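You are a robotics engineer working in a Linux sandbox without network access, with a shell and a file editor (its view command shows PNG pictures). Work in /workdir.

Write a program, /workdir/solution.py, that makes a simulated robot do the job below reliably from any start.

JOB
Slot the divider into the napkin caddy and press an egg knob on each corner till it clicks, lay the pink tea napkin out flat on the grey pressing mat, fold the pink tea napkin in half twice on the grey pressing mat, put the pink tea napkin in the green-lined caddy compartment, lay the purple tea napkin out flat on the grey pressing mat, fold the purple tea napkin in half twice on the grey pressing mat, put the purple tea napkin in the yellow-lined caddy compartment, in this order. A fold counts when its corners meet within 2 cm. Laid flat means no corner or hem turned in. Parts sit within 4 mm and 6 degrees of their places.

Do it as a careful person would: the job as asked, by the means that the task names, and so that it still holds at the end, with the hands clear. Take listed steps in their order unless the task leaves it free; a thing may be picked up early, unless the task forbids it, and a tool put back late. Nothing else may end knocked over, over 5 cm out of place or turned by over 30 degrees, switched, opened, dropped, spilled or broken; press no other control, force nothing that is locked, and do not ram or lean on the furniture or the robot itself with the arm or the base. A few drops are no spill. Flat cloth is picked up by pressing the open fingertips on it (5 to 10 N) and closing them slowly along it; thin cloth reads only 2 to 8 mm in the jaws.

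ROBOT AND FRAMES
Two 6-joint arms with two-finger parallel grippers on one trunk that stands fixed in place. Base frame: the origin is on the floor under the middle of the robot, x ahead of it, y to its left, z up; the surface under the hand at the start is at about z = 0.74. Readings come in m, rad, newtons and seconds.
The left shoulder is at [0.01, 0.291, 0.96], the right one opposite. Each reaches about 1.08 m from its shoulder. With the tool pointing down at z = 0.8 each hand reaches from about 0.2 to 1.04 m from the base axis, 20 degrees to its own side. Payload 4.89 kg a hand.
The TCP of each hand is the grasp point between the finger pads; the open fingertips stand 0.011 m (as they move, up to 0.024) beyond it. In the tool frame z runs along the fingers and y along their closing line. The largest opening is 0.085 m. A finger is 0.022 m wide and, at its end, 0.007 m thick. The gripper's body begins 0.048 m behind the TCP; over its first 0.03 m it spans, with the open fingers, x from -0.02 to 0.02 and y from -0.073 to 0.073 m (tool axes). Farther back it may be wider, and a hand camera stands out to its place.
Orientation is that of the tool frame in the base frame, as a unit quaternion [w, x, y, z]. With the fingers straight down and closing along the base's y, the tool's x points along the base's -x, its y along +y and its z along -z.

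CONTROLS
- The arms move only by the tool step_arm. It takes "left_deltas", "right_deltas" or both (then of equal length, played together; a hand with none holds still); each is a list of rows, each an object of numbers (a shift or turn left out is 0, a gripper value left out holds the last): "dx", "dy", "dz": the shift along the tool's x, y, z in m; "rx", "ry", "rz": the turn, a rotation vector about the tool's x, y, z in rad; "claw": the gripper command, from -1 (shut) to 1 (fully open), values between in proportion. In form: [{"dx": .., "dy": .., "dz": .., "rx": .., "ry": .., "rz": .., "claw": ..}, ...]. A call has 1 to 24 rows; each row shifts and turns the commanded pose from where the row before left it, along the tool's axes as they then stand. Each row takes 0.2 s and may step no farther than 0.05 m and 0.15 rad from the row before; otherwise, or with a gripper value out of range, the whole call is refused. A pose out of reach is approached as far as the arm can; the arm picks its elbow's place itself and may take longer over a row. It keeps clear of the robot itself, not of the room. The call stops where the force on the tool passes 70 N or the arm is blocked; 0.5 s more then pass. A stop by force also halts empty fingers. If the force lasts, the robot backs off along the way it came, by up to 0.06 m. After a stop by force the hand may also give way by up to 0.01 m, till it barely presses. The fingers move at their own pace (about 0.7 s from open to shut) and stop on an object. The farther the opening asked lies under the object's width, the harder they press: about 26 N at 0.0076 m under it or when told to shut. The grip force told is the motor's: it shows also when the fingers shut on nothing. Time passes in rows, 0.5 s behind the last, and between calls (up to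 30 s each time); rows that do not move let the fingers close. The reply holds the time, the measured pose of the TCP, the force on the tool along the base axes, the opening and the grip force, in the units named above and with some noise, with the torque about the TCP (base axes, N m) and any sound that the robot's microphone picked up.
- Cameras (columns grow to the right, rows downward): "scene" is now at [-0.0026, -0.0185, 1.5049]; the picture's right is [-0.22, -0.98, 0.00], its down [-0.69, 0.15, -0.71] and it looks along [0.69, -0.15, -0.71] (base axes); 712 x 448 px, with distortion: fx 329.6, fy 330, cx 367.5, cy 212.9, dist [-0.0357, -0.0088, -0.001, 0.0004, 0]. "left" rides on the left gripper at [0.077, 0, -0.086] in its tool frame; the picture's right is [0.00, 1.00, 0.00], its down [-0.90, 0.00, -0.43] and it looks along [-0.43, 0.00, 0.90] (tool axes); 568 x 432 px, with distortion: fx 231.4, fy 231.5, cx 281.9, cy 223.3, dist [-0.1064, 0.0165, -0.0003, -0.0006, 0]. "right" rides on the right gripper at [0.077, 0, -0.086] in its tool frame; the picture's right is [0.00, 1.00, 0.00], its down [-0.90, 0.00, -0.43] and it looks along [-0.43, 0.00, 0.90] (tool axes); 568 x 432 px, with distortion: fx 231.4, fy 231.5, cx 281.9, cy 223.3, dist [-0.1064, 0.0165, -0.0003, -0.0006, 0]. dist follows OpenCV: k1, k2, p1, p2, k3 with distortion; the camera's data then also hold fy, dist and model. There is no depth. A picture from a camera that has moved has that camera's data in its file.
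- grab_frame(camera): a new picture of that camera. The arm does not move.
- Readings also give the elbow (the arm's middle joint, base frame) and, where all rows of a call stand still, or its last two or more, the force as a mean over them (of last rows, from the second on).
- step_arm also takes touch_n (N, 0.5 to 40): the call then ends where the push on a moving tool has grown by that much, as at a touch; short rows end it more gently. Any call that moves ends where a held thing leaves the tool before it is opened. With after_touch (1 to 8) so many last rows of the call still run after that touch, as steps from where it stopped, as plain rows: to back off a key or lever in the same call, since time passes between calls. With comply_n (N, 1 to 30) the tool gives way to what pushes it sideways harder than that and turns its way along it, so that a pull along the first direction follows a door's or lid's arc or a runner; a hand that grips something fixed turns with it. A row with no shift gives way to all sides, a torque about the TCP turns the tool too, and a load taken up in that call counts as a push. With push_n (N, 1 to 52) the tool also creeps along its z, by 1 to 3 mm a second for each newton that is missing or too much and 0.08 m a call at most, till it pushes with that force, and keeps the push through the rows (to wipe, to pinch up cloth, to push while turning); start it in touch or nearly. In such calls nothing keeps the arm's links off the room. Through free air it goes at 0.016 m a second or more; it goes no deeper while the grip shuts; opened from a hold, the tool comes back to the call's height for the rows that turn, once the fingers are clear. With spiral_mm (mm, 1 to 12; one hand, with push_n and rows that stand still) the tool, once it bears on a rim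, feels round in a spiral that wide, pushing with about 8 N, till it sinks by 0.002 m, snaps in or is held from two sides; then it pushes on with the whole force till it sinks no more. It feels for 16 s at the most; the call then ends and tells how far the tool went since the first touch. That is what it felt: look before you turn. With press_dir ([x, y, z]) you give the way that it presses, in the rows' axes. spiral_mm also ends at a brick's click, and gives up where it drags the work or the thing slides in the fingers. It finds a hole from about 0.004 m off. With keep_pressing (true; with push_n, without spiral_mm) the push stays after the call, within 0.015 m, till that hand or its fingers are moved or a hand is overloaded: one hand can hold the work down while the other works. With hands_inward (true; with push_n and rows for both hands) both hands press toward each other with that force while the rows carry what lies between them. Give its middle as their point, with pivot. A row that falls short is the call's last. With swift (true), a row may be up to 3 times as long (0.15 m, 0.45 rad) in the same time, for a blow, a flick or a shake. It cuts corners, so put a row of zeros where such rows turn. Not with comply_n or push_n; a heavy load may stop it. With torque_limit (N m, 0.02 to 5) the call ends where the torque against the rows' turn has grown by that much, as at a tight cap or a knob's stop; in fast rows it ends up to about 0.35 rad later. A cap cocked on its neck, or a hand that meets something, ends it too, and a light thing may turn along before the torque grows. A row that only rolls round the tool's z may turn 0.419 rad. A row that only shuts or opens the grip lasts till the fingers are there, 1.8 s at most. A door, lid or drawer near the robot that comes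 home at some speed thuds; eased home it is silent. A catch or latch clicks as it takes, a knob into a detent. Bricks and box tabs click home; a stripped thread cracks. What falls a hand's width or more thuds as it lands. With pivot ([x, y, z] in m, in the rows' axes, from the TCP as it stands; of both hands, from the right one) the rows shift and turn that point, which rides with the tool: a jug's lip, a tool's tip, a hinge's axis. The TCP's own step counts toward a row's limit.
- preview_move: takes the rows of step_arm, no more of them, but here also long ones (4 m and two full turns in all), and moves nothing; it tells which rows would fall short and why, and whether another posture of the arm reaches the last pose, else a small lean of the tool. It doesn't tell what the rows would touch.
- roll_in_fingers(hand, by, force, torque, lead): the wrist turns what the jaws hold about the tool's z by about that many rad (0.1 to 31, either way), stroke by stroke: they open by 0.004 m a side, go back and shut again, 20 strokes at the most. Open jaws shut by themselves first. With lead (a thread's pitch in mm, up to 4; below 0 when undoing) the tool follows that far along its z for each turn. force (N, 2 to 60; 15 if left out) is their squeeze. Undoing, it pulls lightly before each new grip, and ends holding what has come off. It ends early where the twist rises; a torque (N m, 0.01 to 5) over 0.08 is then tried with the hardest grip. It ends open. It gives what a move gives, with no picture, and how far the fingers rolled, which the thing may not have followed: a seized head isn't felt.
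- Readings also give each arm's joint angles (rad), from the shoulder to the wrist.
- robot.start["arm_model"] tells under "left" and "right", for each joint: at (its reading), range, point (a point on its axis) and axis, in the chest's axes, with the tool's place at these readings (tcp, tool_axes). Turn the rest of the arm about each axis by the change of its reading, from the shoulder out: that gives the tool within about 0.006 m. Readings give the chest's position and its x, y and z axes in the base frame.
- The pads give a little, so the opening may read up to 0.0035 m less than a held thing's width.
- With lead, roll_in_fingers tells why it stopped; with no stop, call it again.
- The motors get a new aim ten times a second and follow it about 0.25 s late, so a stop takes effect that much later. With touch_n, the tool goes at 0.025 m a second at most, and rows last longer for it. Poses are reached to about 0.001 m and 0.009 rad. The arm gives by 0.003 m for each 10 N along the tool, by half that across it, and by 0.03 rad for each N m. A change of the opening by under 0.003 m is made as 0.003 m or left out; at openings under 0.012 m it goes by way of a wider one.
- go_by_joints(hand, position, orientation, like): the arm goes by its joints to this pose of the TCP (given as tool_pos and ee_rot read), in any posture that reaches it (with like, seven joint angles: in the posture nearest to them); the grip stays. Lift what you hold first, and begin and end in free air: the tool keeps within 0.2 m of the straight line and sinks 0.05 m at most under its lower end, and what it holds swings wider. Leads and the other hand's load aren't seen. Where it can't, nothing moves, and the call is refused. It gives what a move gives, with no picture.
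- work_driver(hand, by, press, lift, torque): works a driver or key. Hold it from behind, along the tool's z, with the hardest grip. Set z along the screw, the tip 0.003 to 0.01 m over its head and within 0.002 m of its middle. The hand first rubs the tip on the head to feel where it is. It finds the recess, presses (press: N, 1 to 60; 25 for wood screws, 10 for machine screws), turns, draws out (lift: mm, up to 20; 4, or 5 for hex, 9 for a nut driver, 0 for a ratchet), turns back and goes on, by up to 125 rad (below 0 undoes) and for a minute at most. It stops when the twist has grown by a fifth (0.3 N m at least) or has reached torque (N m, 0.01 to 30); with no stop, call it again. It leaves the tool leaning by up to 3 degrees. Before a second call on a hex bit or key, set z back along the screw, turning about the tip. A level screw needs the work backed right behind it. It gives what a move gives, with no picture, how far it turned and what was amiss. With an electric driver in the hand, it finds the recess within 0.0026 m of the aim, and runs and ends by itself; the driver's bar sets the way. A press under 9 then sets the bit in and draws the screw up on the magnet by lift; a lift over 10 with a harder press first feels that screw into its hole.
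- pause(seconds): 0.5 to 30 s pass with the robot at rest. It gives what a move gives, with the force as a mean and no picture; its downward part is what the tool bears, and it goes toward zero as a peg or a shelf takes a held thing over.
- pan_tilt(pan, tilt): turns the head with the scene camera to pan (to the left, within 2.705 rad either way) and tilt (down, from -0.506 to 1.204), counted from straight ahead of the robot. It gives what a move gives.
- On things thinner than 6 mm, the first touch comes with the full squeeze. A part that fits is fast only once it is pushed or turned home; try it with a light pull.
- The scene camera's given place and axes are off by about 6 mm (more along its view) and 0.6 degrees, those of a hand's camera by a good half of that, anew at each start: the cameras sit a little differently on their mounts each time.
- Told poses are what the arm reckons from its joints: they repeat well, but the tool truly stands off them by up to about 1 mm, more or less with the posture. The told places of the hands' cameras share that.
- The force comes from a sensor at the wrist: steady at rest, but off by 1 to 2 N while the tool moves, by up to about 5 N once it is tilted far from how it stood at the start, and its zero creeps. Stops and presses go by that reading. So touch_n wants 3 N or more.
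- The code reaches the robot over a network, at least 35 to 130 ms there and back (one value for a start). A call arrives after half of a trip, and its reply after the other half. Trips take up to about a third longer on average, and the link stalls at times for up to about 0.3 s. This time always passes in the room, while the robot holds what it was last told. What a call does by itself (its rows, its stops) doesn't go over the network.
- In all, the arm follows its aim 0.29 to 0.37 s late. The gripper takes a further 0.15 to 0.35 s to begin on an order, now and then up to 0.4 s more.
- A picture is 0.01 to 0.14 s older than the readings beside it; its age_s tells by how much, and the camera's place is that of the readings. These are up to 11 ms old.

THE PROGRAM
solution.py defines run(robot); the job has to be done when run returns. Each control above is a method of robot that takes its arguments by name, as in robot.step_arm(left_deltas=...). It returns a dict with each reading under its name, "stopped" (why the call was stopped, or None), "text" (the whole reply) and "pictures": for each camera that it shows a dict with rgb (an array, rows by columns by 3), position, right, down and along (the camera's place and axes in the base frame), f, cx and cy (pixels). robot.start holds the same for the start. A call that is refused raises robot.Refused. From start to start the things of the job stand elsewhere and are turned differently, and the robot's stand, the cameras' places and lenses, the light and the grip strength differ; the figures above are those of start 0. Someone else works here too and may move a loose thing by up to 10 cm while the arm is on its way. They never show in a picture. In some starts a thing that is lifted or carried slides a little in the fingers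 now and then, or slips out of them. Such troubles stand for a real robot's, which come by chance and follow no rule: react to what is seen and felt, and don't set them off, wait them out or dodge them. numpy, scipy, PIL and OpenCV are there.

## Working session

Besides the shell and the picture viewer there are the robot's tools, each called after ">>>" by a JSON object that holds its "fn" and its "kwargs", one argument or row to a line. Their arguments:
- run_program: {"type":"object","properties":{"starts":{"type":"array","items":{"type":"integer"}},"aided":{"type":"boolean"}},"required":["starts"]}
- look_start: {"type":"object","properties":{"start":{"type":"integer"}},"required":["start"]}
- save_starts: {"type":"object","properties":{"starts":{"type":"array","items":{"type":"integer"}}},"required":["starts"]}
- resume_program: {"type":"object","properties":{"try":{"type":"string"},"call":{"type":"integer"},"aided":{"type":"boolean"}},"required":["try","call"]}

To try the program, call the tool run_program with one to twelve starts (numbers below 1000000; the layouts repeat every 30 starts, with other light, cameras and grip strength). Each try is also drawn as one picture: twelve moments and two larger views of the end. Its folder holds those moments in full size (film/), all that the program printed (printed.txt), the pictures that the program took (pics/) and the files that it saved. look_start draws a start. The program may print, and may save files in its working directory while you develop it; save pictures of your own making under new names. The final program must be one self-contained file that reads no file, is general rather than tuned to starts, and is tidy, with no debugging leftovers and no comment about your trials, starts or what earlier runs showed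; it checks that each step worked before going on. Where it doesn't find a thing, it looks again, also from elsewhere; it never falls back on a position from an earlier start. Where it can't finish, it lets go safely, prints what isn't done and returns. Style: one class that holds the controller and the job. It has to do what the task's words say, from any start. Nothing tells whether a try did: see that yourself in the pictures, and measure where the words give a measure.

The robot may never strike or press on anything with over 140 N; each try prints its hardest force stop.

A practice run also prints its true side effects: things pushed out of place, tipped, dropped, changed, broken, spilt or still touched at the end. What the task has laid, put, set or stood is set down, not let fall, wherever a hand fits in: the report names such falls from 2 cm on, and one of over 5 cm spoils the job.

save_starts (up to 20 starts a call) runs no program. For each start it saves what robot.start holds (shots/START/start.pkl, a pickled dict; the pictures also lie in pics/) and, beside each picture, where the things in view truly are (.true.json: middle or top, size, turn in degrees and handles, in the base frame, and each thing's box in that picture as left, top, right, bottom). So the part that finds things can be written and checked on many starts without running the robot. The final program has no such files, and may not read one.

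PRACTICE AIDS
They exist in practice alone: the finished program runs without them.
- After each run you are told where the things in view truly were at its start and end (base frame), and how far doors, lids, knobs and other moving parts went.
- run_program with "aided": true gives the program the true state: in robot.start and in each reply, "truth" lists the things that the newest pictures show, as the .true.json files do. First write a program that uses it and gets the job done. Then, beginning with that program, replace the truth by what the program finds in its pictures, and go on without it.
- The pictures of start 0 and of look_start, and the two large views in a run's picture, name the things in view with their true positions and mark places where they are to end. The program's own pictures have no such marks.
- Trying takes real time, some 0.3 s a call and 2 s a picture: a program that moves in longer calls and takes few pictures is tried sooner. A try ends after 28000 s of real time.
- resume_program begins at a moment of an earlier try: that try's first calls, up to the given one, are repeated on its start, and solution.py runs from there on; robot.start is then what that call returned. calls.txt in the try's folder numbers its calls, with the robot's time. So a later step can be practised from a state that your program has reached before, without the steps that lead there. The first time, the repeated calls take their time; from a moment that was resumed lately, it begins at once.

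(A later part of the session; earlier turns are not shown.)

```bash
cd /workdir && cat src/00_head.py src/10_motion.py src/20_camera.py
```

```text
"""Assemble the napkin caddy, then flatten, fold and stow two tea napkins.

A hand's pose is (x, y, z, yaw, lean, roll): yaw turns the downward tool about
the vertical, lean tips the fingers away from the camera's side, and roll tips
them along their closing line. A frame is (x, y, yaw) on the table.
"""
from collections import namedtuple
from itertools import chain

import cv2
import numpy as np
from scipy.optimize import least_squares
from scipy.spatial.transform import Rotation

HANDS = ("left", "right")
SIDE = {"left": 1.0, "right": -1.0}

# Arm and gripper geometry (m).
SHOULDER = (0.06, 0.42, 0.96)
ARM_SPAN, ARM_OFFSET, WRIST_LINK, TOOL_LENGTH = 0.809, 0.134, 0.1, 0.242
HAND_CAMERA = np.array([0.077, 0.0, -0.086])
JAW, FINGER_HALF = 0.085, 0.011
OPEN_TIP, TIP = 0.011, 0.0245  # the fingertips beyond the TCP, open and shut

# The things of the job (m).
TABLE_Z, MAT_Z, MAT_HALF = 0.740, 0.745, 0.19
RIM_Z, LINING_Z, PEG_Z = 0.773, 0.748, 0.7765
CADDY_HALF = (0.206, 0.098)
PEG = (0.196, 0.085)
COMPARTMENT = 0.096
DIVIDER_HALF, DIVIDER_THICK, DIVIDER_Z, DIVIDER_TOP = 0.098, 0.010, 0.772, 0.797
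SLOT_RISE = 0.007  # from the mat up to the slots' floor
EGG_Z, EGG_RISE = 0.760, 0.028  # an egg's middle on the mat, and from there up to a peg
EGG_HOLD = 0.015  # the TCP above a held egg's middle
NAPKIN = 0.30
DRAG_RISE = 0.075  # the fingertips over the mat while they drag a napkin

# Ways to take cloth at its edge: the jaws' opening, the outer finger's gap to the
# edge, the hand's roll, its push and the height from which it comes down.
Bite = namedtuple("Bite", "width gap roll force hover")
HEAP_BITE = Bite(0.040, 0.006, 0.06, 8.0, 0.08)
HEM_BITE = Bite(0.026, 0.006, 0.05, 6.0, 0.03)
DOUBLE_BITE = Bite(0.036, 0.005, 0.075, 10.0, 0.03)
# How the left and the right hand may lean away from each other, the best first.
LEANS = ((0, 0), (0.15, 0.15), (0.27, 0.27), (0.36, 0.36), (0.1, 0.45), (0.45, 0.1),
         (-0.15, 0), (0, -0.15), (-0.3, 0), (0, -0.3))

# Colours as (tint, warmth) against the mat's grey: least and most of each.
COLOURS = {
    "wood": ((-0.32, -0.07), (0.22, 0.70)),
    "grey": ((-0.12, 0.12), (-0.25, 0.18)),
    "green": ((-1.30, -0.45), (-0.20, 0.50)),
    "yellow": ((-1.50, -0.42), (0.62, 2.00)),
    "brown": ((-0.10, 0.25), (0.36, 1.30)),
    "blue": ((-0.40, 0.08), (-1.30, -0.32)),
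}


class Job:
    """The controller and the job."""

    class Stuck(Exception):
        """A step cannot be finished."""

    def __init__(self, robot):
        self.robot = robot
        self.reading = robot.start
        self.aim, self.pose = {}, {}
        for hand in HANDS:
            self.pose[hand] = np.zeros(6)
            self.resync(hand)
        self.mount = {camera: np.zeros(6) for camera in ("scene",) + HANDS}
        self.grey = {camera: np.array([0.05, 0.15]) for camera in self.mount}
        self.heard = set()
        self.table = self.mat = self.caddy = None

    # ------------------------------------------------------------ geometry

    @staticmethod
    def wrap(angle, period=2 * np.pi):
        return (angle + period / 2) % period - period / 2

    @staticmethod
    def heading(angle):
        return np.array([np.cos(angle), np.sin(angle)])

    @staticmethod
    def bearing(vector):
        return float(np.arctan2(vector[1], vector[0]))

    @staticmethod
    def unit(vector):
        return vector / max(np.linalg.norm(vector), 1e-9)

    @staticmethod
    def across(vector):
        return np.array([-vector[1], vector[0]])

    @staticmethod
    def rotation(yaw, lean, roll=0.0):
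        return Rotation.from_euler("ZXY", [yaw, roll, np.pi - lean])

    @staticmethod
    def posed(place, z, yaw, lean=0.0, roll=0.0):
        return np.array([place[0], place[1], z, yaw, lean, roll])

    @staticmethod
    def raised(pose, dz):
        return pose + [0, 0, dz, 0, 0, 0]

    def placed(self, frame, points):
        """Points given in a frame (x, y, yaw) on the table, in the base frame."""
        points = np.array(points, float)
        along = self.heading(frame[2])
        points[..., :2] = frame[:2] + points[..., :1] * along + points[..., 1:2] * self.across(along)
        return points

    def outward(self, hand, point):
        """Bearing of the arm's plane when the hand stands over a point."""
        offset = np.asarray(point[:2]) - [SHOULDER[0], SIDE[hand] * SHOULDER[1]]
        return self.bearing(offset) + SIDE[hand] * np.arcsin(min(ARM_OFFSET / np.linalg.norm(offset), 1.0))

    def reachable(self, hand, pose):
        tool = self.rotation(*pose[3:]).apply([0, 0, 1.0])
        wrist = np.asarray(pose[:3]) - TOOL_LENGTH * tool
        plane = self.outward(hand, wrist)
        normal = np.append(self.across(self.heading(plane)), 0.0)
        link = np.cross(tool, normal)
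        if np.linalg.norm(link) < 0.5 or abs(pose[3] - plane) > 2.9:
            return False
        shoulder = np.array(SHOULDER) * [1, SIDE[hand], 1]
        span = wrist - WRIST_LINK * self.unit(link) + SIDE[hand] * ARM_OFFSET * normal - shoulder
        return 0.2 < np.linalg.norm(span) < ARM_SPAN

    def within_reach(self, hand, pose):
        """The pose, drawn toward the shoulder as far as it needs."""
        pose = np.array(pose, float)
        for _ in range(60):
            if self.reachable(hand, pose):
                break
            pose[:2] -= 0.01 * self.heading(self.outward(hand, pose))
        return pose

    # -------------------------------------------------------------- motion

    def measured(self, hand):
        w, x, y, z = self.reading[hand + "_ee_rot"]
        return np.array(self.reading[hand + "_tool_pos"]), Rotation.from_quat([x, y, z, w])

    def height(self, hand):
        return self.reading[hand + "_tool_pos"][2]

    def opening(self, hand):
        return self.reading[hand + "_opening"]

    def resync(self, hand):
        """Take the commanded pose to be the measured one."""
        position, rotation = self.aim[hand] = self.measured(hand)
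        closing, tool = rotation.apply([[0, 1.0, 0], [0, 0, 1.0]])
        yaw = self.bearing(closing) - np.pi / 2
        yaw = self.pose[hand][3] + self.wrap(yaw - self.pose[hand][3])
        roll = np.arcsin(closing[2])
        lean = np.arctan2(tool[:2] @ self.heading(yaw), -tool[2] / np.cos(roll))
        self.pose[hand] = np.array([*position, yaw, lean, roll])

    def move(self, paths, jaws=None, step=0.048, rest=0, **options):
        """Take each hand through its poses, in step with the other; True if all rows ran."""
        paths = {hand: np.vstack([self.pose[hand], path]) for hand, path in paths.items()}
        legs = np.array([np.diff(path, axis=0) for path in paths.values()])
        counts = np.maximum(np.linalg.norm(legs[..., :3], axis=2) / step,
                            np.linalg.norm(legs[..., 3:], axis=2) / 0.135).max(axis=0)
        counts = np.maximum(np.ceil(counts - 1e-6), 1).astype(int)
        stations = {}
        for hand, path in paths.items():
            parts = [np.linspace(a, b, n + 1)[1:] for a, b, n in zip(path, path[1:], counts)]
            stations[hand] = np.vstack(parts + [path[-1]] * rest)
        total = counts.sum() + rest
        for first in range(0, total, 24):
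            if not self.play({hand: rows[first:first + 24] for hand, rows in stations.items()}, jaws, options):
                return False
        return True

    def rows(self, start, poses):
        """The rows that lead a tool from a position and rotation through poses."""
        rows = []
        for pose in poses:
            (position, rotation), start = start, (pose[:3], self.rotation(*pose[3:]))
            shift = rotation.inv().apply(pose[:3] - position)
            turn = (rotation.inv() * start[1]).as_rotvec()
            rows.append(dict(zip(("dx", "dy", "dz", "rx", "ry", "rz"), map(float, [*shift, *turn]))))
        return rows

    def play(self, stations, jaws, options):
        """One step_arm call with a row for each station."""
        deltas = {}
        for hand, poses in stations.items():
            grip = {} if jaws is None else {"claw": float(np.clip(2 * jaws / JAW - 1, -1, 1))}
            deltas[hand + "_deltas"] = [dict(row, **grip) for row in self.rows(self.aim[hand], poses)]
            self.pose[hand] = np.array(poses[-1])
            self.aim[hand] = (poses[-1][:3], self.rotation(*poses[-1][3:]))
        self.reading = self.robot.step_arm(**deltas, **options)
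        self.heard.update(sound for sound in ("snap",) if sound in self.reading["text"])
        whole = not self.reading["stopped"] and "out of reach" not in self.reading["text"]
        for hand in stations:
            astray = np.linalg.norm(self.measured(hand)[0] - self.aim[hand][0]) > 0.004
            free = np.linalg.norm(self.reading[hand + "_ft_force"]) < 5.0
            if not whole or (astray and free):
                self.resync(hand)
        return whole

    def arrive(self, hand, pose, jaws=None):
        """Go to a pose and take out what the readings show to be left over."""
        pose = np.array(pose, float)
        self.move({hand: [pose]}, jaws, rest=1)
        for _ in range(3):
            position, rotation = self.measured(hand)
            turn = (rotation.inv() * self.rotation(*pose[3:])).magnitude()
            if np.linalg.norm(position[:2] - pose[:2]) < 0.0005 and turn < 0.007:
                break
            self.aim[hand] = ((position + pose[:3]) / 2, rotation)
            self.move({hand: [pose]}, rest=1)

    def shifted(self, hand, dz):
        return self.raised(self.pose[hand], dz)

    def set_jaws(self, hands, width):
        self.move({hand: [self.pose[hand]] for hand in hands}, width)

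    def routes(self, goals, clearance):
        """Ways to poses over a height that clears everything on the table. Two hands that are to
        work close together take their attitudes first and then close in."""
        apart = goals["left"][:2] - goals["right"][:2] if len(goals) > 1 else np.ones(2)
        paths = {}
        for hand, goal in goals.items():
            start, over = self.pose[hand].copy(), np.array(goal, float)
            start[2], over[2] = max(start[2], clearance), max(over[2], clearance)
            wide = over + SIDE[hand] * np.append(0.05 * self.unit(apart) + [0, 0.12], np.zeros(4))
            stops = (start, wide, over) if np.linalg.norm(apart) < 0.35 else (start, over)
            paths[hand] = [self.within_reach(hand, stop) for stop in stops] + [goal]
        return paths

    def travel(self, goals, jaws=None, clearance=0.90):
        return self.move(self.routes(goals, clearance), jaws, rest=1)

    def passable(self, paths):
        """Whether the arms can follow these paths without falling short or meeting."""
        deltas = {}
        for hand, path in paths.items():
            path = np.vstack([self.pose[hand], path])
            stations = np.vstack([np.linspace(a, b, 5)[1:] for a, b in zip(path, path[1:])])
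            deltas[hand + "_deltas"] = self.rows(self.aim[hand], stations)
        return "every row is in reach" in self.robot.preview_move(**deltas)["text"]

    def parking(self, hand):
        return self.posed((0.46, SIDE[hand] * 0.56), 1.08, 0.0)

    def park(self, hands=HANDS):
        away = {hand: self.parking(hand) for hand in hands
                if np.linalg.norm(self.pose[hand] - self.parking(hand)) > 0.02}
        if away:
            self.travel(away)

    # ------------------------------------------------------------- cameras

    def shoot(self, camera):
        picture = dict(self.robot.grab_frame(camera=camera)["pictures"][camera], name=camera)
        if camera in HANDS:
            picture.update(jaws=self.opening(camera), tool=self.measured(camera))
        return picture

    def viewpoint(self, hand, target, height, yaw):
        """A pose from which the hand's camera sees a point clear of the fingers."""
        for back in np.arange(0.0, 0.5, 0.01):
            offset = back * self.heading(self.outward(hand, target))
            lean = np.arctan2(offset @ self.heading(yaw), height) - 0.14
            lens = np.append(np.asarray(target[:2]) - offset, MAT_Z + height)
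            pose = np.array([*(lens - self.rotation(yaw, lean).apply(HAND_CAMERA)), yaw, lean, 0.0])
            if self.reachable(hand, pose):
                break
        return pose

    def look(self, hand, target, height, yaw):
        empty = self.reading[hand + "_gripper_force"] < 1.0
        self.travel({hand: self.viewpoint(hand, target, height, yaw)}, JAW if empty else None, 0.86)
        return self.shoot(hand)

    def lens(self, picture):
        """The camera's place and axes (rows: right, down, along), with its mount's error taken out."""
        axes = np.array([picture["right"], picture["down"], picture["along"]])
        error = self.mount[picture["name"]]
        return picture["position"] + error[:3] @ axes, Rotation.from_rotvec(error[3:]).as_matrix() @ axes

    def project(self, picture, points):
        """Pixels of points in the base frame; those outside the lens's field get (-1, -1)."""
        position, axes = self.lens(picture)
        local = (np.asarray(points) - position) @ axes.T
        x, y = (local[..., i] / np.maximum(local[..., 2], 1e-3) for i in (0, 1))
        k1, k2, p1, p2, k3 = picture["dist"]
        r2 = x * x + y * y
        gain = 1 + r2 * (k1 + r2 * (k2 + r2 * k3))
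        u = picture["f"] * (x * gain + 2 * p1 * x * y + p2 * (r2 + 2 * x * x)) + picture["cx"]
        v = picture["fy"] * (y * gain + 2 * p2 * x * y + p1 * (r2 + 2 * y * y)) + picture["cy"]
        return np.where((r2 < 3.2)[..., None], np.stack([u, v], axis=-1), -1.0)

    def rays(self, picture, pixels):
        matrix = np.array([[picture["f"], 0, picture["cx"]], [0, picture["fy"], picture["cy"]], [0, 0, 1.0]])
        flat = cv2.undistortPointsIter(np.reshape(pixels, (-1, 1, 2)).astype(float), matrix,
                                       np.asarray(picture["dist"], float), None, None,
                                       (cv2.TERM_CRITERIA_COUNT, 30, 0))[:, 0]
        return np.column_stack([flat, np.ones(len(flat))]) @ self.lens(picture)[1]

    def on_plane(self, picture, pixels, z):
        """Where the rays of pixels meet the level z."""
        position, rays = self.lens(picture)[0], self.rays(picture, pixels)
        return (position + rays * ((z - position[2]) / rays[:, 2:]))[:, :2].reshape(np.shape(pixels))

    def sample(self, picture, points):
        """The picture's colours at points of the base frame, and which of them are in view."""
        pixels = self.project(picture, points).astype(np.float32)
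        u, v = pixels[..., 0], pixels[..., 1]
        rows, columns = picture["rgb"].shape[:2]
        seen = (u > 1) & (u < columns - 2) & (v > 1) & (v < rows - 2)
        if picture["name"] in HANDS:
            aside, below = np.abs(u - picture["cx"]), v - picture["cy"]
            gap = 1700 * picture["jaws"] / 2 - 8
            seen &= (below < np.maximum(8, 0.75 * (aside - gap - 45))) | ((aside < gap) & (below < 120))
        return cv2.remap(picture["rgb"].astype(np.float32), u, v, cv2.INTER_LINEAR), seen

    def chroma(self, picture, rgb):
        """Tint (green to magenta) and warmth (blue to orange), which shade leaves alone."""
        red, green, blue = np.moveaxis(np.log(rgb + 4.0), -1, 0)
        return np.stack([red + blue - 2 * green, red - blue], axis=-1) - self.grey[picture["name"]]

    def overhead(self, picture, centre, half, z, cell):
        """The picture redrawn as a map of the level z: rows run along y, columns along x."""
        steps = np.arange(-round(half / cell), round(half / cell) + 1) * cell
        x, y = np.meshgrid(centre[0] + steps, centre[1] + steps)
        rgb, seen = self.sample(picture, np.stack([x, y, np.full_like(x, z)], axis=-1))
        rgb = cv2.GaussianBlur(rgb, (0, 0), 0.8)
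        return dict(rgb=rgb, chroma=self.chroma(picture, rgb), seen=seen, cell=cell,
                    xy=np.stack([x, y], axis=-1))

    @staticmethod
    def coloured(view, colour):
        low, high = np.array(COLOURS[colour]).T
        within = np.all((view["chroma"] > low) & (view["chroma"] < high), axis=-1)
        return within & view["seen"] & (view["rgb"].max(axis=-1) > 45)

    @staticmethod
    def inside(view, polygon, margin=0.0):
        """The part of a map that lies in a polygon, grown or shrunk by a margin."""
        mask = np.zeros(view["seen"].shape, np.uint8)
        corners = [np.round((polygon - view["xy"][0, 0]) / view["cell"]).astype(np.int32)]
        cv2.fillPoly(mask, corners, 1)
        if margin:
            cv2.polylines(mask, corners, True, int(margin > 0), max(round(2 * abs(margin) / view["cell"]), 1))
        return mask > 0

    @staticmethod
    def blobs(view, mask, least, smooth=0.0):
        """Connected patches of at least that area and thicker than smooth, largest first."""
        size = 2 * int(smooth / view["cell"] / 2) + 1
        kernel = cv2.getStructuringElement(cv2.MORPH_ELLIPSE, (size, size))
        mask = cv2.morphologyEx(mask.astype(np.uint8), cv2.MORPH_OPEN, kernel)
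        count, labels, stats, _ = cv2.connectedComponentsWithStats(mask)
        areas = stats[:, cv2.CC_STAT_AREA] * view["cell"] ** 2
        return [labels == i for i in sorted(range(1, count), key=lambda i: -areas[i]) if areas[i] >= least]

    @staticmethod
    def hull(points):
        return cv2.convexHull(np.asarray(points, np.float32))[:, 0].astype(float)

    @staticmethod
    def box(points):
        """Middle, half sides (the longer first) and bearing of the smallest box round points."""
        centre, size, angle = cv2.minAreaRect(np.asarray(points, np.float32))
        return np.array(centre), np.sort(size)[::-1] / 2, np.radians(angle + 90 * (size[0] < size[1]))

    # ------------------------------------------------- fitting to outlines

    @staticmethod
    def rectangle(centre, half, low, high, weights):
        """Edges of a rectangle: ends, outward normal, the level that shows from outside and from
        inside, and the mix of red, green and blue that rises outward across them."""
        edges = []
        for normal in np.array([[1.0, 0], [0, 1], [-1, 0], [0, -1]]):
            middle, run = centre + normal * half, normal[::-1] * np.maximum(np.array(half) - 0.015, 0.003)
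            edges.append((middle - run, middle + run, normal, low, high, np.array(weights, float)))
        return edges

    def edge_marks(self, picture, frame, edges, reach):
        """Pixels at which the picture shows the edges of a thing that stands near frame."""
        steps = np.linspace(-reach, reach, 41)
        eye = self.lens(picture)[0][:2] - frame[:2]
        eye = np.array([eye @ self.heading(frame[2]), eye @ self.across(self.heading(frame[2]))])
        marks = []
        for start, end, normal, outer, inner, weights in edges:
            z = outer if (eye - start) @ normal > 0 else inner
            local = np.linspace(start, end, 30)[:, None] + steps[:, None] * normal
            points = self.placed(frame, np.concatenate([local, np.full(local.shape[:2] + (1,), z)], axis=-1))
            rgb, seen = self.sample(picture, points)
            profile = cv2.GaussianBlur((rgb @ weights).astype(np.float32), (0, 0), 1.5, sigmaY=0.01)
            slope = np.gradient(profile, axis=1)
            rows, peak = np.arange(len(slope)), slope[:, 3:-3].argmax(axis=1) + 3
            left, top, right = (slope[rows, peak + i] for i in (-1, 0, 1))
            rise = profile[rows, np.minimum(peak + 6, 40)] - profile[rows, np.maximum(peak - 6, 0)]
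            good = seen.all(axis=1) & (rise > 12) & (top > left) & (top > right)
            part = 0.5 * (left - right) / np.minimum(left - 2 * top + right, -1e-6)
            found = points[rows, peak] + part[:, None] * (points[rows, peak + 1] - points[rows, peak])
            if good.sum() >= 4:
                marks.append((picture, self.project(picture, found[good]), z, normal, start @ normal))
        return marks

    def finger_marks(self, picture):
        """Pixels at which a hand's picture shows the inner edges of its two open fingertips."""
        position, rotation = picture["tool"]
        ys = np.outer([1, -1], picture["jaws"] / 2 + np.linspace(-0.012, 0.012, 81))
        points = position + rotation.apply(np.column_stack([0 * ys.ravel(), ys.ravel(), 0 * ys.ravel() + OPEN_TIP]))
        light = np.log(self.sample(picture, points.reshape(2, 81, 3))[0].sum(axis=-1) + 12)
        edge = np.gradient(cv2.GaussianBlur(light, (0, 0), 2.0, sigmaY=0.01), axis=1).argmin(axis=1)
        return self.project(picture, points.reshape(2, 81, 3)[[0, 1], edge])

    def off_middle(self, picture, pixels):
        """How far the middle between two pixels, at the fingertips, seems to lie aside of the tool's axis."""
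        position, rotation = picture["tool"]
        origin, rays = (rotation.inv().apply(part) for part in (self.lens(picture)[0] - position,
                                                                 self.rays(picture, pixels)))
        return np.mean(origin[1] + rays[:, 1] * (OPEN_TIP - origin[2]) / rays[:, 2])

    def fit(self, pictures, frame, edges, reaches, calibrate=()):
        """Refine a thing's frame, and the mounts of the cameras named, on its edges in pictures.
        Returns the frame and how many marks lie on the edges."""
        def misses(values):
            for index, camera in enumerate(calibrate):
                self.mount[camera] = values[3 + 6 * index:9 + 6 * index]
            gaps = [(self.on_plane(picture, pixels, z) - values[:2])
                    @ self.placed(np.array([0, 0, values[2]]), normal) - offset
                    for picture, pixels, z, normal, offset in marks]
            aside = np.repeat([self.off_middle(*pair) for pair in fingers], 40)
            return np.concatenate(gaps + [aside, values[3:] * 0.15, (values[:3] - frame) * 0.01]) * 1000

        fingers = [(picture, self.finger_marks(picture)) for picture in pictures if calibrate and "tool" in picture]
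        values = np.concatenate([frame] + [self.mount[camera] for camera in calibrate])
        for reach in reaches:
            marks = [mark for picture in pictures for mark in self.edge_marks(picture, values[:3], edges, reach)]
            if not marks:
                return frame, 0
            values = least_squares(misses, values, loss="soft_l1", f_scale=reach * 50, x_scale=0.01).x
        return values[:3], int(np.sum(np.abs(misses(values)[:-len(values) - 40 * len(fingers)]) < 2.0))

    def round_outline(self, picture, centre, z, radii, weights):
        """Fit an ellipse to the rim of a round thing at the level z, across which a mix of red, green
        and blue falls. Returns its middle, half axes (the longer first) and bearing, or None."""
        steps = np.linspace(*radii, 40)
        rays = self.heading(np.linspace(0, 2 * np.pi, 48, endpoint=False)).T
        for _ in range(3):
            points = centre + rays[:, None] * steps[:, None]
            rgb, _ = self.sample(picture, np.concatenate([points, np.full((48, 40, 1), z)], axis=-1))
            profile = cv2.GaussianBlur((rgb @ weights).astype(np.float32), (0, 0), 1.5, sigmaY=0.7)
            if np.median(profile[:, 0] - profile[:, -1]) < 8:
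                return None
            rim = points[np.arange(48), np.gradient(profile, axis=1).argmin(axis=1)]
            for keep in (42, 36, 36):
                middle, size, angle = cv2.fitEllipse((1000 * rim).astype(np.float32))
                local = self.placed(np.array([0, 0, -np.radians(angle)]), 1000 * rim - middle)
                rim = rim[np.argsort(np.abs(np.linalg.norm(2 * local / size, axis=1) - 1))[:keep]]
            if not np.linalg.norm(np.array(middle) / 1000 - centre) < radii[1]:
                return None
            centre = np.array(middle) / 1000
        return centre, np.sort(size)[::-1] / 2000, np.radians(angle + 90 * (size[0] < size[1]))
```

```bash
cd /workdir && cat src/30_survey.py src/40_assembly.py
```

```text
    # -------------------------------------------------------------- survey

    def mat_edges(self):
        return self.rectangle(np.zeros(2), (MAT_HALF, MAT_HALF), TABLE_Z, MAT_Z, (1, 0, -1))

    def caddy_edges(self):
        edges = self.rectangle(np.zeros(2), CADDY_HALF, TABLE_Z, RIM_Z, (1, 0, -1))
        for sign in (1, -1):
            lining = self.rectangle(np.array([sign * COMPARTMENT, 0]), (0.09, 0.09), RIM_Z, LINING_Z, (0, -1, 1))
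            for start, end, normal, outer, inner, weights in lining:
                on_floor = normal[0] == -sign
                edges.append((start, end, normal, inner if on_floor else outer, inner, weights))
        return edges

    def table_view(self, picture, z=MAT_Z, cell=0.003):
        return self.overhead(picture, (0.75, -0.1), 0.95, z, cell)

    def spot_table_and_mat(self, picture):
        view = self.table_view(picture, cell=0.004)
        wood = self.blobs(view, self.coloured(view, "wood") & (view["xy"][..., 0] < 1.3), 0.01, 0.02)
        if not wood:
            return False
        light = np.median(view["rgb"][wood[0]][:, 1])
        wood = [part for part in wood if np.median(view["rgb"][part][:, 1]) > 0.7 * light]
        self.table = cv2.boxPoints(cv2.minAreaRect(view["xy"][np.any(wood, axis=0)].astype(np.float32)))
        grey = self.coloured(view, "grey") & self.inside(view, self.table)
        grey = cv2.morphologyEx(grey.astype(np.uint8), cv2.MORPH_CLOSE, np.ones((3, 3), np.uint8))
        for patch in self.blobs(view, grey, 0.05, 0.035):
            centre, half, yaw = self.box(view["xy"][patch])
            if np.abs(half - MAT_HALF).max() < 0.035:
                self.mat = np.array([*centre, self.wrap(yaw, np.pi / 2)])
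                return True
        return False

    def on_mat(self, point, margin=0.0):
        return np.abs(self.placed(self.mat * [0, 0, -1], point[:2] - self.mat[:2])).max() < MAT_HALF + margin

    def balance(self, picture):
        """Take the camera's colour cast from the mat."""
        view = self.overhead(picture, self.mat, MAT_HALF - 0.02, MAT_Z, 0.005)
        if view["seen"].mean() > 0.3:
            self.grey[picture["name"]] += np.median(view["chroma"][view["seen"]], axis=0)

    def calibrate(self, pictures):
        """Place the mat and correct the cameras' mounts by its edges."""
        self.mat, _ = self.fit(pictures, self.mat, self.mat_edges(), (0.03,))
        self.mat, marks = self.fit(pictures, self.mat, self.mat_edges(), (0.018, 0.008), tuple(self.mount))
        for picture in {picture["name"]: picture for picture in pictures}.values():
            self.balance(picture)
        return marks > 40 * len(pictures)

    def survey(self):
        self.park()
        pan, tilt = self.reading["head pan, tilt"]
        for turn in (0.0, 0.3, -0.3):
            if turn:
                self.reading = self.robot.pan_tilt(pan=pan + turn, tilt=tilt)
            pictures = [self.shoot("scene")]
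            if not self.spot_table_and_mat(pictures[0]):
                continue
            for hand in HANDS:
                for swing, height in ((1.5, 0.38), (0.0, 0.30), (-1.5, 0.38)):
                    yaw = self.outward(hand, self.mat) - SIDE[hand] * swing
                    pictures.append(self.look(hand, self.mat, height, yaw))
                self.park([hand])
            if self.calibrate(pictures):
                return
        raise self.Stuck("the pressing mat was not found")

    def spot_caddy(self, picture):
        """The caddy's rough frame, with x toward the green lining."""
        view = self.table_view(picture, LINING_Z + 0.01, 0.004)
        on_table = self.inside(view, self.table)
        linings = [self.blobs(view, self.coloured(view, colour) & on_table, 0.006, 0.015)
                   for colour in ("green", "yellow")]
        if not all(linings):
            return None
        green, yellow = (view["xy"][found[0]].mean(axis=0) for found in linings)
        return np.array([*(green + yellow) / 2, self.bearing(green - yellow)])

    def views_of_table(self):
        """Pictures that cover the table between them, taken one by one as they are asked for."""
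        self.park()
        yield self.shoot("scene")
        for hand, aside in (("right", 0.0), ("right", -0.36), ("left", 0.34)):
            self.park([other for other in HANDS if other != hand])
            for ahead in (0.0, 0.22):
                target = self.mat[:2] + [ahead, aside]
                yield self.look(hand, target, 0.38, self.outward(hand, target))

    def locate_caddy(self):
        """Measure the caddy's frame from above, wherever it is now; returns the picture."""
        def guesses():
            if self.caddy is not None:
                yield self.caddy
            yield from map(self.spot_caddy, self.views_of_table())

        for guess in guesses():
            for _ in range(0 if guess is None else 2):
                self.park(["left"])
                picture = self.look("right", guess, 0.30, self.wrap(guess[2], np.pi) + np.pi / 2)
                rough = self.spot_caddy(picture)
                if rough is None:
                    break
                frame, marks = self.fit([picture], rough, self.caddy_edges(), (0.025, 0.01, 0.005))
                if marks > 130 and np.linalg.norm(frame[:2] - guess[:2]) < 0.04:
                    self.caddy = frame
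                    return picture
                guess = rough
        raise self.Stuck("the caddy was not found")

    # ------------------------------------------------------------- divider

    def spot_divider(self, picture, near):
        """Rough frame and half width of the brown board nearest to a place in a picture, or None."""
        view = self.table_view(picture, DIVIDER_Z, 0.002)
        brown = self.coloured(view, "brown") & self.inside(view, self.table, -0.015)
        boxes = [self.box(view["xy"][patch]) for patch in self.blobs(view, brown, 0.001, 0.005)]
        boards = [(np.array([*centre, bearing]), half[1]) for centre, half, bearing in boxes
                  if 0.6 < half[0] / DIVIDER_HALF < 1.3 and half[1] < 0.04]
        return min(boards, key=lambda board: np.linalg.norm(board[0][:2] - near[:2]), default=None)

    def locate_divider(self):
        """The standing divider's frame, from above."""
        edges = self.rectangle(np.zeros(2), (DIVIDER_HALF, DIVIDER_THICK / 2), DIVIDER_Z, DIVIDER_Z, (-1, 1, 0))
        for picture in self.views_of_table():
            found = self.spot_divider(picture, self.mat)
            for _ in range(0 if found is None else 3):
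                guess = found[0]
                self.park(["left"])
                picture = self.look("right", guess, 0.24, self.wrap(guess[2] + np.pi / 2, np.pi))
                found = self.spot_divider(picture, guess)
                if found is None:
                    break
                if np.linalg.norm(found[0][:2] - guess[:2]) < 0.015:
                    if found[1] > 0.018:
                        raise self.Stuck("the divider lies on its side")
                    slid = [np.append(self.placed(found[0], [shift, 0]), found[0][2]) for shift in (0, 0.015, -0.015)]
                    frame, marks = max((self.fit([picture], start, edges, (0.012, 0.008)) for start in slid),
                                       key=lambda fitted: fitted[1])
                    return frame if marks > 70 else found[0]
        raise self.Stuck("the divider was not found")

    def feel_top(self, frame):
        """The height of the divider's arch, by a touch with the shut fingertips."""
        over = self.posed(frame, DIVIDER_TOP + 0.04 + TIP, self.wrap(frame[2] + np.pi / 2, np.pi))
        self.travel({"right": over}, jaws=0.0, clearance=0.86)
        self.move({"right": [self.shifted("right", -0.07)]}, touch_n=4.0)
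        top = self.height("right") - TIP
        self.move({"right": [over]})
        return top

    def divider_in_slots(self, picture):
        view = self.overhead(picture, self.caddy, 0.11, DIVIDER_Z + SLOT_RISE, 0.001)
        strip = self.placed(self.caddy, [[0.01, 0.09], [-0.01, 0.09], [-0.01, -0.09], [0.01, -0.09]])
        return self.coloured(view, "brown")[self.inside(view, strip)].mean() > 0.15

    def slot_divider(self):
        seat, home = DIVIDER_TOP + SLOT_RISE, False
        for _ in range(6):
            if self.divider_in_slots(self.locate_caddy()):
                divider = self.caddy + [0, 0, np.pi / 2]
                top = seat if home else self.feel_top(divider)
                if abs(top - seat) < 0.003:
                    return
            else:
                divider = self.locate_divider()
                top = DIVIDER_TOP if self.on_mat(divider) else self.feel_top(divider)
            log('divider', divider, top, 'caddy', self.caddy)
            home = top > DIVIDER_Z and self.carry_divider(divider, top)
        raise self.Stuck("the divider does not sit in its slots")

    def carry_divider(self, divider, top):
        """Take the divider by its arch and push it into the slots; True if it went all the way down."""
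        seat = DIVIDER_TOP + SLOT_RISE
        yaw = self.wrap(divider[2] - np.pi / 2, np.pi) + np.pi / 2
        grasp = self.posed(divider, top, yaw)
        self.travel({"right": self.raised(grasp, 0.04)}, jaws=0.032, clearance=0.86)
        self.arrive("right", grasp)
        self.set_jaws(["right"], 0.0)
        over = self.posed(self.caddy, seat + 0.028, yaw + self.wrap(self.caddy[2] + np.pi / 2 - yaw, np.pi))
        home = False
        for aside in (0.0, 0.002, -0.002):
            over[:2] = self.caddy[:2] + aside * self.heading(self.caddy[2])
            held = abs(self.opening("right") - DIVIDER_THICK) < 0.004
            if home or not held or not self.travel({"right": over}, clearance=seat + 0.038):
                break
            self.arrive("right", over)
            self.move({"right": [self.shifted("right", -0.034)]}, touch_n=5.0)
            self.press_down("right", 8.0, rest=4)
            if self.height("right") > seat + 0.015:
                self.press_down("right", 12.0, spiral_mm=4)
            if self.height("right") > seat + 0.003:
                twists = np.outer([1, 2, 1, 0, -1, -2, -1, 0], [0, 0, 0, 0.02, 0, 0])
                self.move({"right": self.pose["right"] + twists}, push_n=12.0)
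            self.press_down("right", 15.0)
            home = self.height("right") < seat + 0.002
            self.resync("right")
        self.let_go("right", 0.032)
        return home

    def let_go(self, hand, width, lift=0.05):
        """Ease off any push, open and rise."""
        self.resync(hand)
        self.set_jaws([hand], width)
        self.move({hand: [self.within_reach(hand, self.shifted(hand, lift))]}, rest=1)

    # ---------------------------------------------------------------- eggs

    def pegs(self):
        return self.placed(self.caddy, [[a * PEG[0], b * PEG[1]] for a in (1, -1) for b in (1, -1)])

    def spot_eggs(self, picture, z=EGG_Z):
        """Rough places of all egg knobs in a picture."""
        view = self.table_view(picture, z, 0.002)
        blueness = (view["rgb"] @ [-1, 0, 1]).astype(np.float32)
        standout = cv2.morphologyEx(blueness, cv2.MORPH_TOPHAT, np.ones((21, 21), np.uint8))
        blue = self.coloured(view, "blue") & (standout > 25) & self.inside(view, self.table, -0.005)
        return [view["xy"][patch].mean(axis=0) for patch in self.blobs(view, blue, 1.5e-4, 0.006)
                if patch.sum() * view["cell"] ** 2 < 2e-3 and np.median(view["chroma"][patch][:, 0]) < -0.04]

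    def egg_outline(self, picture, near, z):
        outline = self.round_outline(picture, np.asarray(near[:2]), z, (0.006, 0.024), (-1, 0, 1))
        return outline if outline and 0.010 < outline[1][1] < 0.0145 else None

    def near_peg(self, picture, egg):
        """Whether an egg seen at that place on the table's level would be on a peg at a peg's level."""
        raised = self.on_plane(picture, self.project(picture, np.append(egg, EGG_Z)), EGG_Z + EGG_RISE)
        return np.linalg.norm(self.pegs() - raised, axis=1).min() < 0.008

    def locate_egg(self):
        """A loose egg's outline from straight above: the one farthest from the robot."""
        def pictures():
            yield self.look("right", self.mat, 0.32, self.outward("right", self.mat))
            yield from self.views_of_table()

        for picture in pictures():
            eggs = [egg for egg in self.spot_eggs(picture) if not self.near_peg(picture, egg)]
            for egg in sorted(eggs, key=lambda egg: egg[0]):
                for _ in range(2):
                    self.park(["left"])
                    close = self.look("right", egg, 0.17, self.outward("right", egg))
                    seen = [other for other in self.spot_eggs(close) if not self.near_peg(close, other)]
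                    nearest = min(seen, key=lambda other: np.linalg.norm(other - egg), default=None)
                    outline = None if nearest is None else self.egg_outline(close, nearest, EGG_Z)
                    if outline is None:
                        break
                    if np.linalg.norm(outline[0] - egg) < 0.015:
                        return outline
                    egg = outline[0]
        raise self.Stuck("no loose egg knob was found")

    def egg_pose(self, centre, z, yaw, lean):
        """The hand's pose with an egg's middle at that place."""
        return self.posed(centre - EGG_HOLD * np.tan(lean) * self.heading(yaw), z + EGG_HOLD, yaw, lean)

    def peg_attitude(self, *places):
        """Yaw (from outward) and the least lean with which the hand can work at all these places."""
        for swing, lean in [(0.0, lean) for lean in (0.0, 0.1, 0.2, 0.3, 0.4)] + \
                           [(2.88, -lean) for lean in np.arange(0.4, 0.95, 0.05)]:
            if all(self.reachable("right", self.egg_pose(place, z, self.outward("right", place) + swing, lean))
                   for place in places for z in (EGG_Z, EGG_Z + EGG_RISE + 0.015)):
                return swing, lean
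        raise self.Stuck("a corner of the caddy is out of reach")

    def held_egg(self, picture):
        """The row of the held egg's middle in a picture of the right hand."""
        position, rotation = picture["tool"]
        column, row = np.round(self.project(picture, position + rotation.apply([0, 0, EGG_HOLD]))).astype(int)
        warmth = self.chroma(picture, cv2.GaussianBlur(picture["rgb"], (0, 0), 1.2))[..., 1]
        slope = np.gradient(warmth[row - 48:row + 42, column - 5:column + 6].mean(axis=1))
        return (slope[:45].argmin() + slope[45:].argmax()) / 2

    def sight_peg(self, index, swing):
        """Measure a peg's place from above; with the picture."""
        for _ in range(3):
            peg = self.pegs()[index]
            picture = self.look("right", peg, 0.18, self.outward("right", peg) + swing)
            outline = self.round_outline(picture, peg, PEG_Z, (0.001, 0.007), (1, -0.5, -0.8))
            if outline and np.linalg.norm(outline[0] - peg) < 0.004 and 0.002 < outline[1][1] < 0.0045:
                return outline[0], picture
            self.locate_caddy()
        return self.pegs()[index], picture

    def holds_egg(self):
        return 0.018 < self.opening("right") < 0.034

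    def fit_egg(self, index):
        """Fetch an egg and press it on a peg; True if it clicked."""
        centre, half, bearing = self.locate_egg()
        swing, lean = self.peg_attitude(centre, self.pegs()[index])
        grasp = self.egg_pose(centre, EGG_Z, self.outward("right", centre) + swing, lean)
        self.travel({"right": self.raised(grasp, 0.04)}, jaws=0.046, clearance=0.84)
        self.arrive("right", grasp)
        grip = self.measured("right")[1].inv().apply(np.append(centre, EGG_Z) - self.measured("right")[0]) * [1, 0, 1]
        self.set_jaws(["right"], 0.0)
        if not self.holds_egg():
            self.let_go("right", 0.046)
            return False
        taken = self.held_egg(self.shoot("right"))
        peg, picture = self.sight_peg(index, swing)
        log('egg', centre, half, 'grip', grip, 'taken', taken, 'carried', self.held_egg(picture), 'peg', peg, peg - self.pegs()[index], swing, lean)
        if self.holds_egg() and abs(self.held_egg(picture) - taken) > 3.5:
            self.travel({"right": self.raised(grasp, 0.02)}, clearance=0.84)
            self.move({"right": [self.shifted("right", -0.022)]}, touch_n=3.0)
            self.let_go("right", 0.046)
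            return False
        pose = self.posed(peg, EGG_Z + EGG_RISE + 0.012, self.outward("right", peg) + swing, lean)
        pose[:3] -= self.rotation(*pose[3:]).apply(grip)
        if not (self.holds_egg() and self.travel({"right": pose}, clearance=0.84)):
            return False
        self.arrive("right", pose)
        self.heard.clear()
        self.move({"right": [self.shifted("right", -0.016)]}, touch_n=4.0)
        self.press_down("right", 7.0)
        on_top = self.height("right") > pose[2] - 0.008
        self.press_down("right", 28.0, **({"spiral_mm": 4} if on_top else {}))
        self.let_go("right", 0.046, 0.04)
        for _ in range(2):
            if "snap" not in self.heard and self.egg_on_peg(peg):
                self.thumb(peg, pose[3], lean)
        return "snap" in self.heard

    def press_down(self, hand, force, rest=2, **options):
        down = self.aim[hand][1].inv().apply([0, 0, -1.0])
        self.move({hand: [self.pose[hand]]}, rest=rest, push_n=force, press_dir=down.tolist(), **options)

    def egg_on_peg(self, peg):
        outline = self.egg_outline(self.shoot("right"), peg, EGG_Z + EGG_RISE)
        return outline is not None and np.linalg.norm(outline[0] - peg) < 0.006

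    def thumb(self, peg, yaw, lean):
        """Press a seated egg home from above with the shut fingertips."""
        touch = np.array([-0.009 * np.sign(lean) * (abs(lean) > 0.05), 0, TIP])
        top = np.append(peg, EGG_Z + EGG_RISE + 0.016 + 0.014) - self.rotation(yaw, lean).apply(touch)
        self.set_jaws(["right"], 0.0)
        self.arrive("right", [*top, yaw, lean, 0.0])
        self.move({"right": [self.shifted("right", -0.02)]}, touch_n=4.0)
        self.press_down("right", 32.0, rest=6)
        self.move({"right": [self.within_reach("right", self.shifted("right", 0.05))]}, rest=1)
        self.set_jaws(["right"], 0.046)

    def fit_eggs(self):
        for index in range(4):
            for _ in range(5):
                if self.fit_egg(index):
                    break
                self.locate_caddy()
            else:
                raise self.Stuck("an egg knob did not click on")
```

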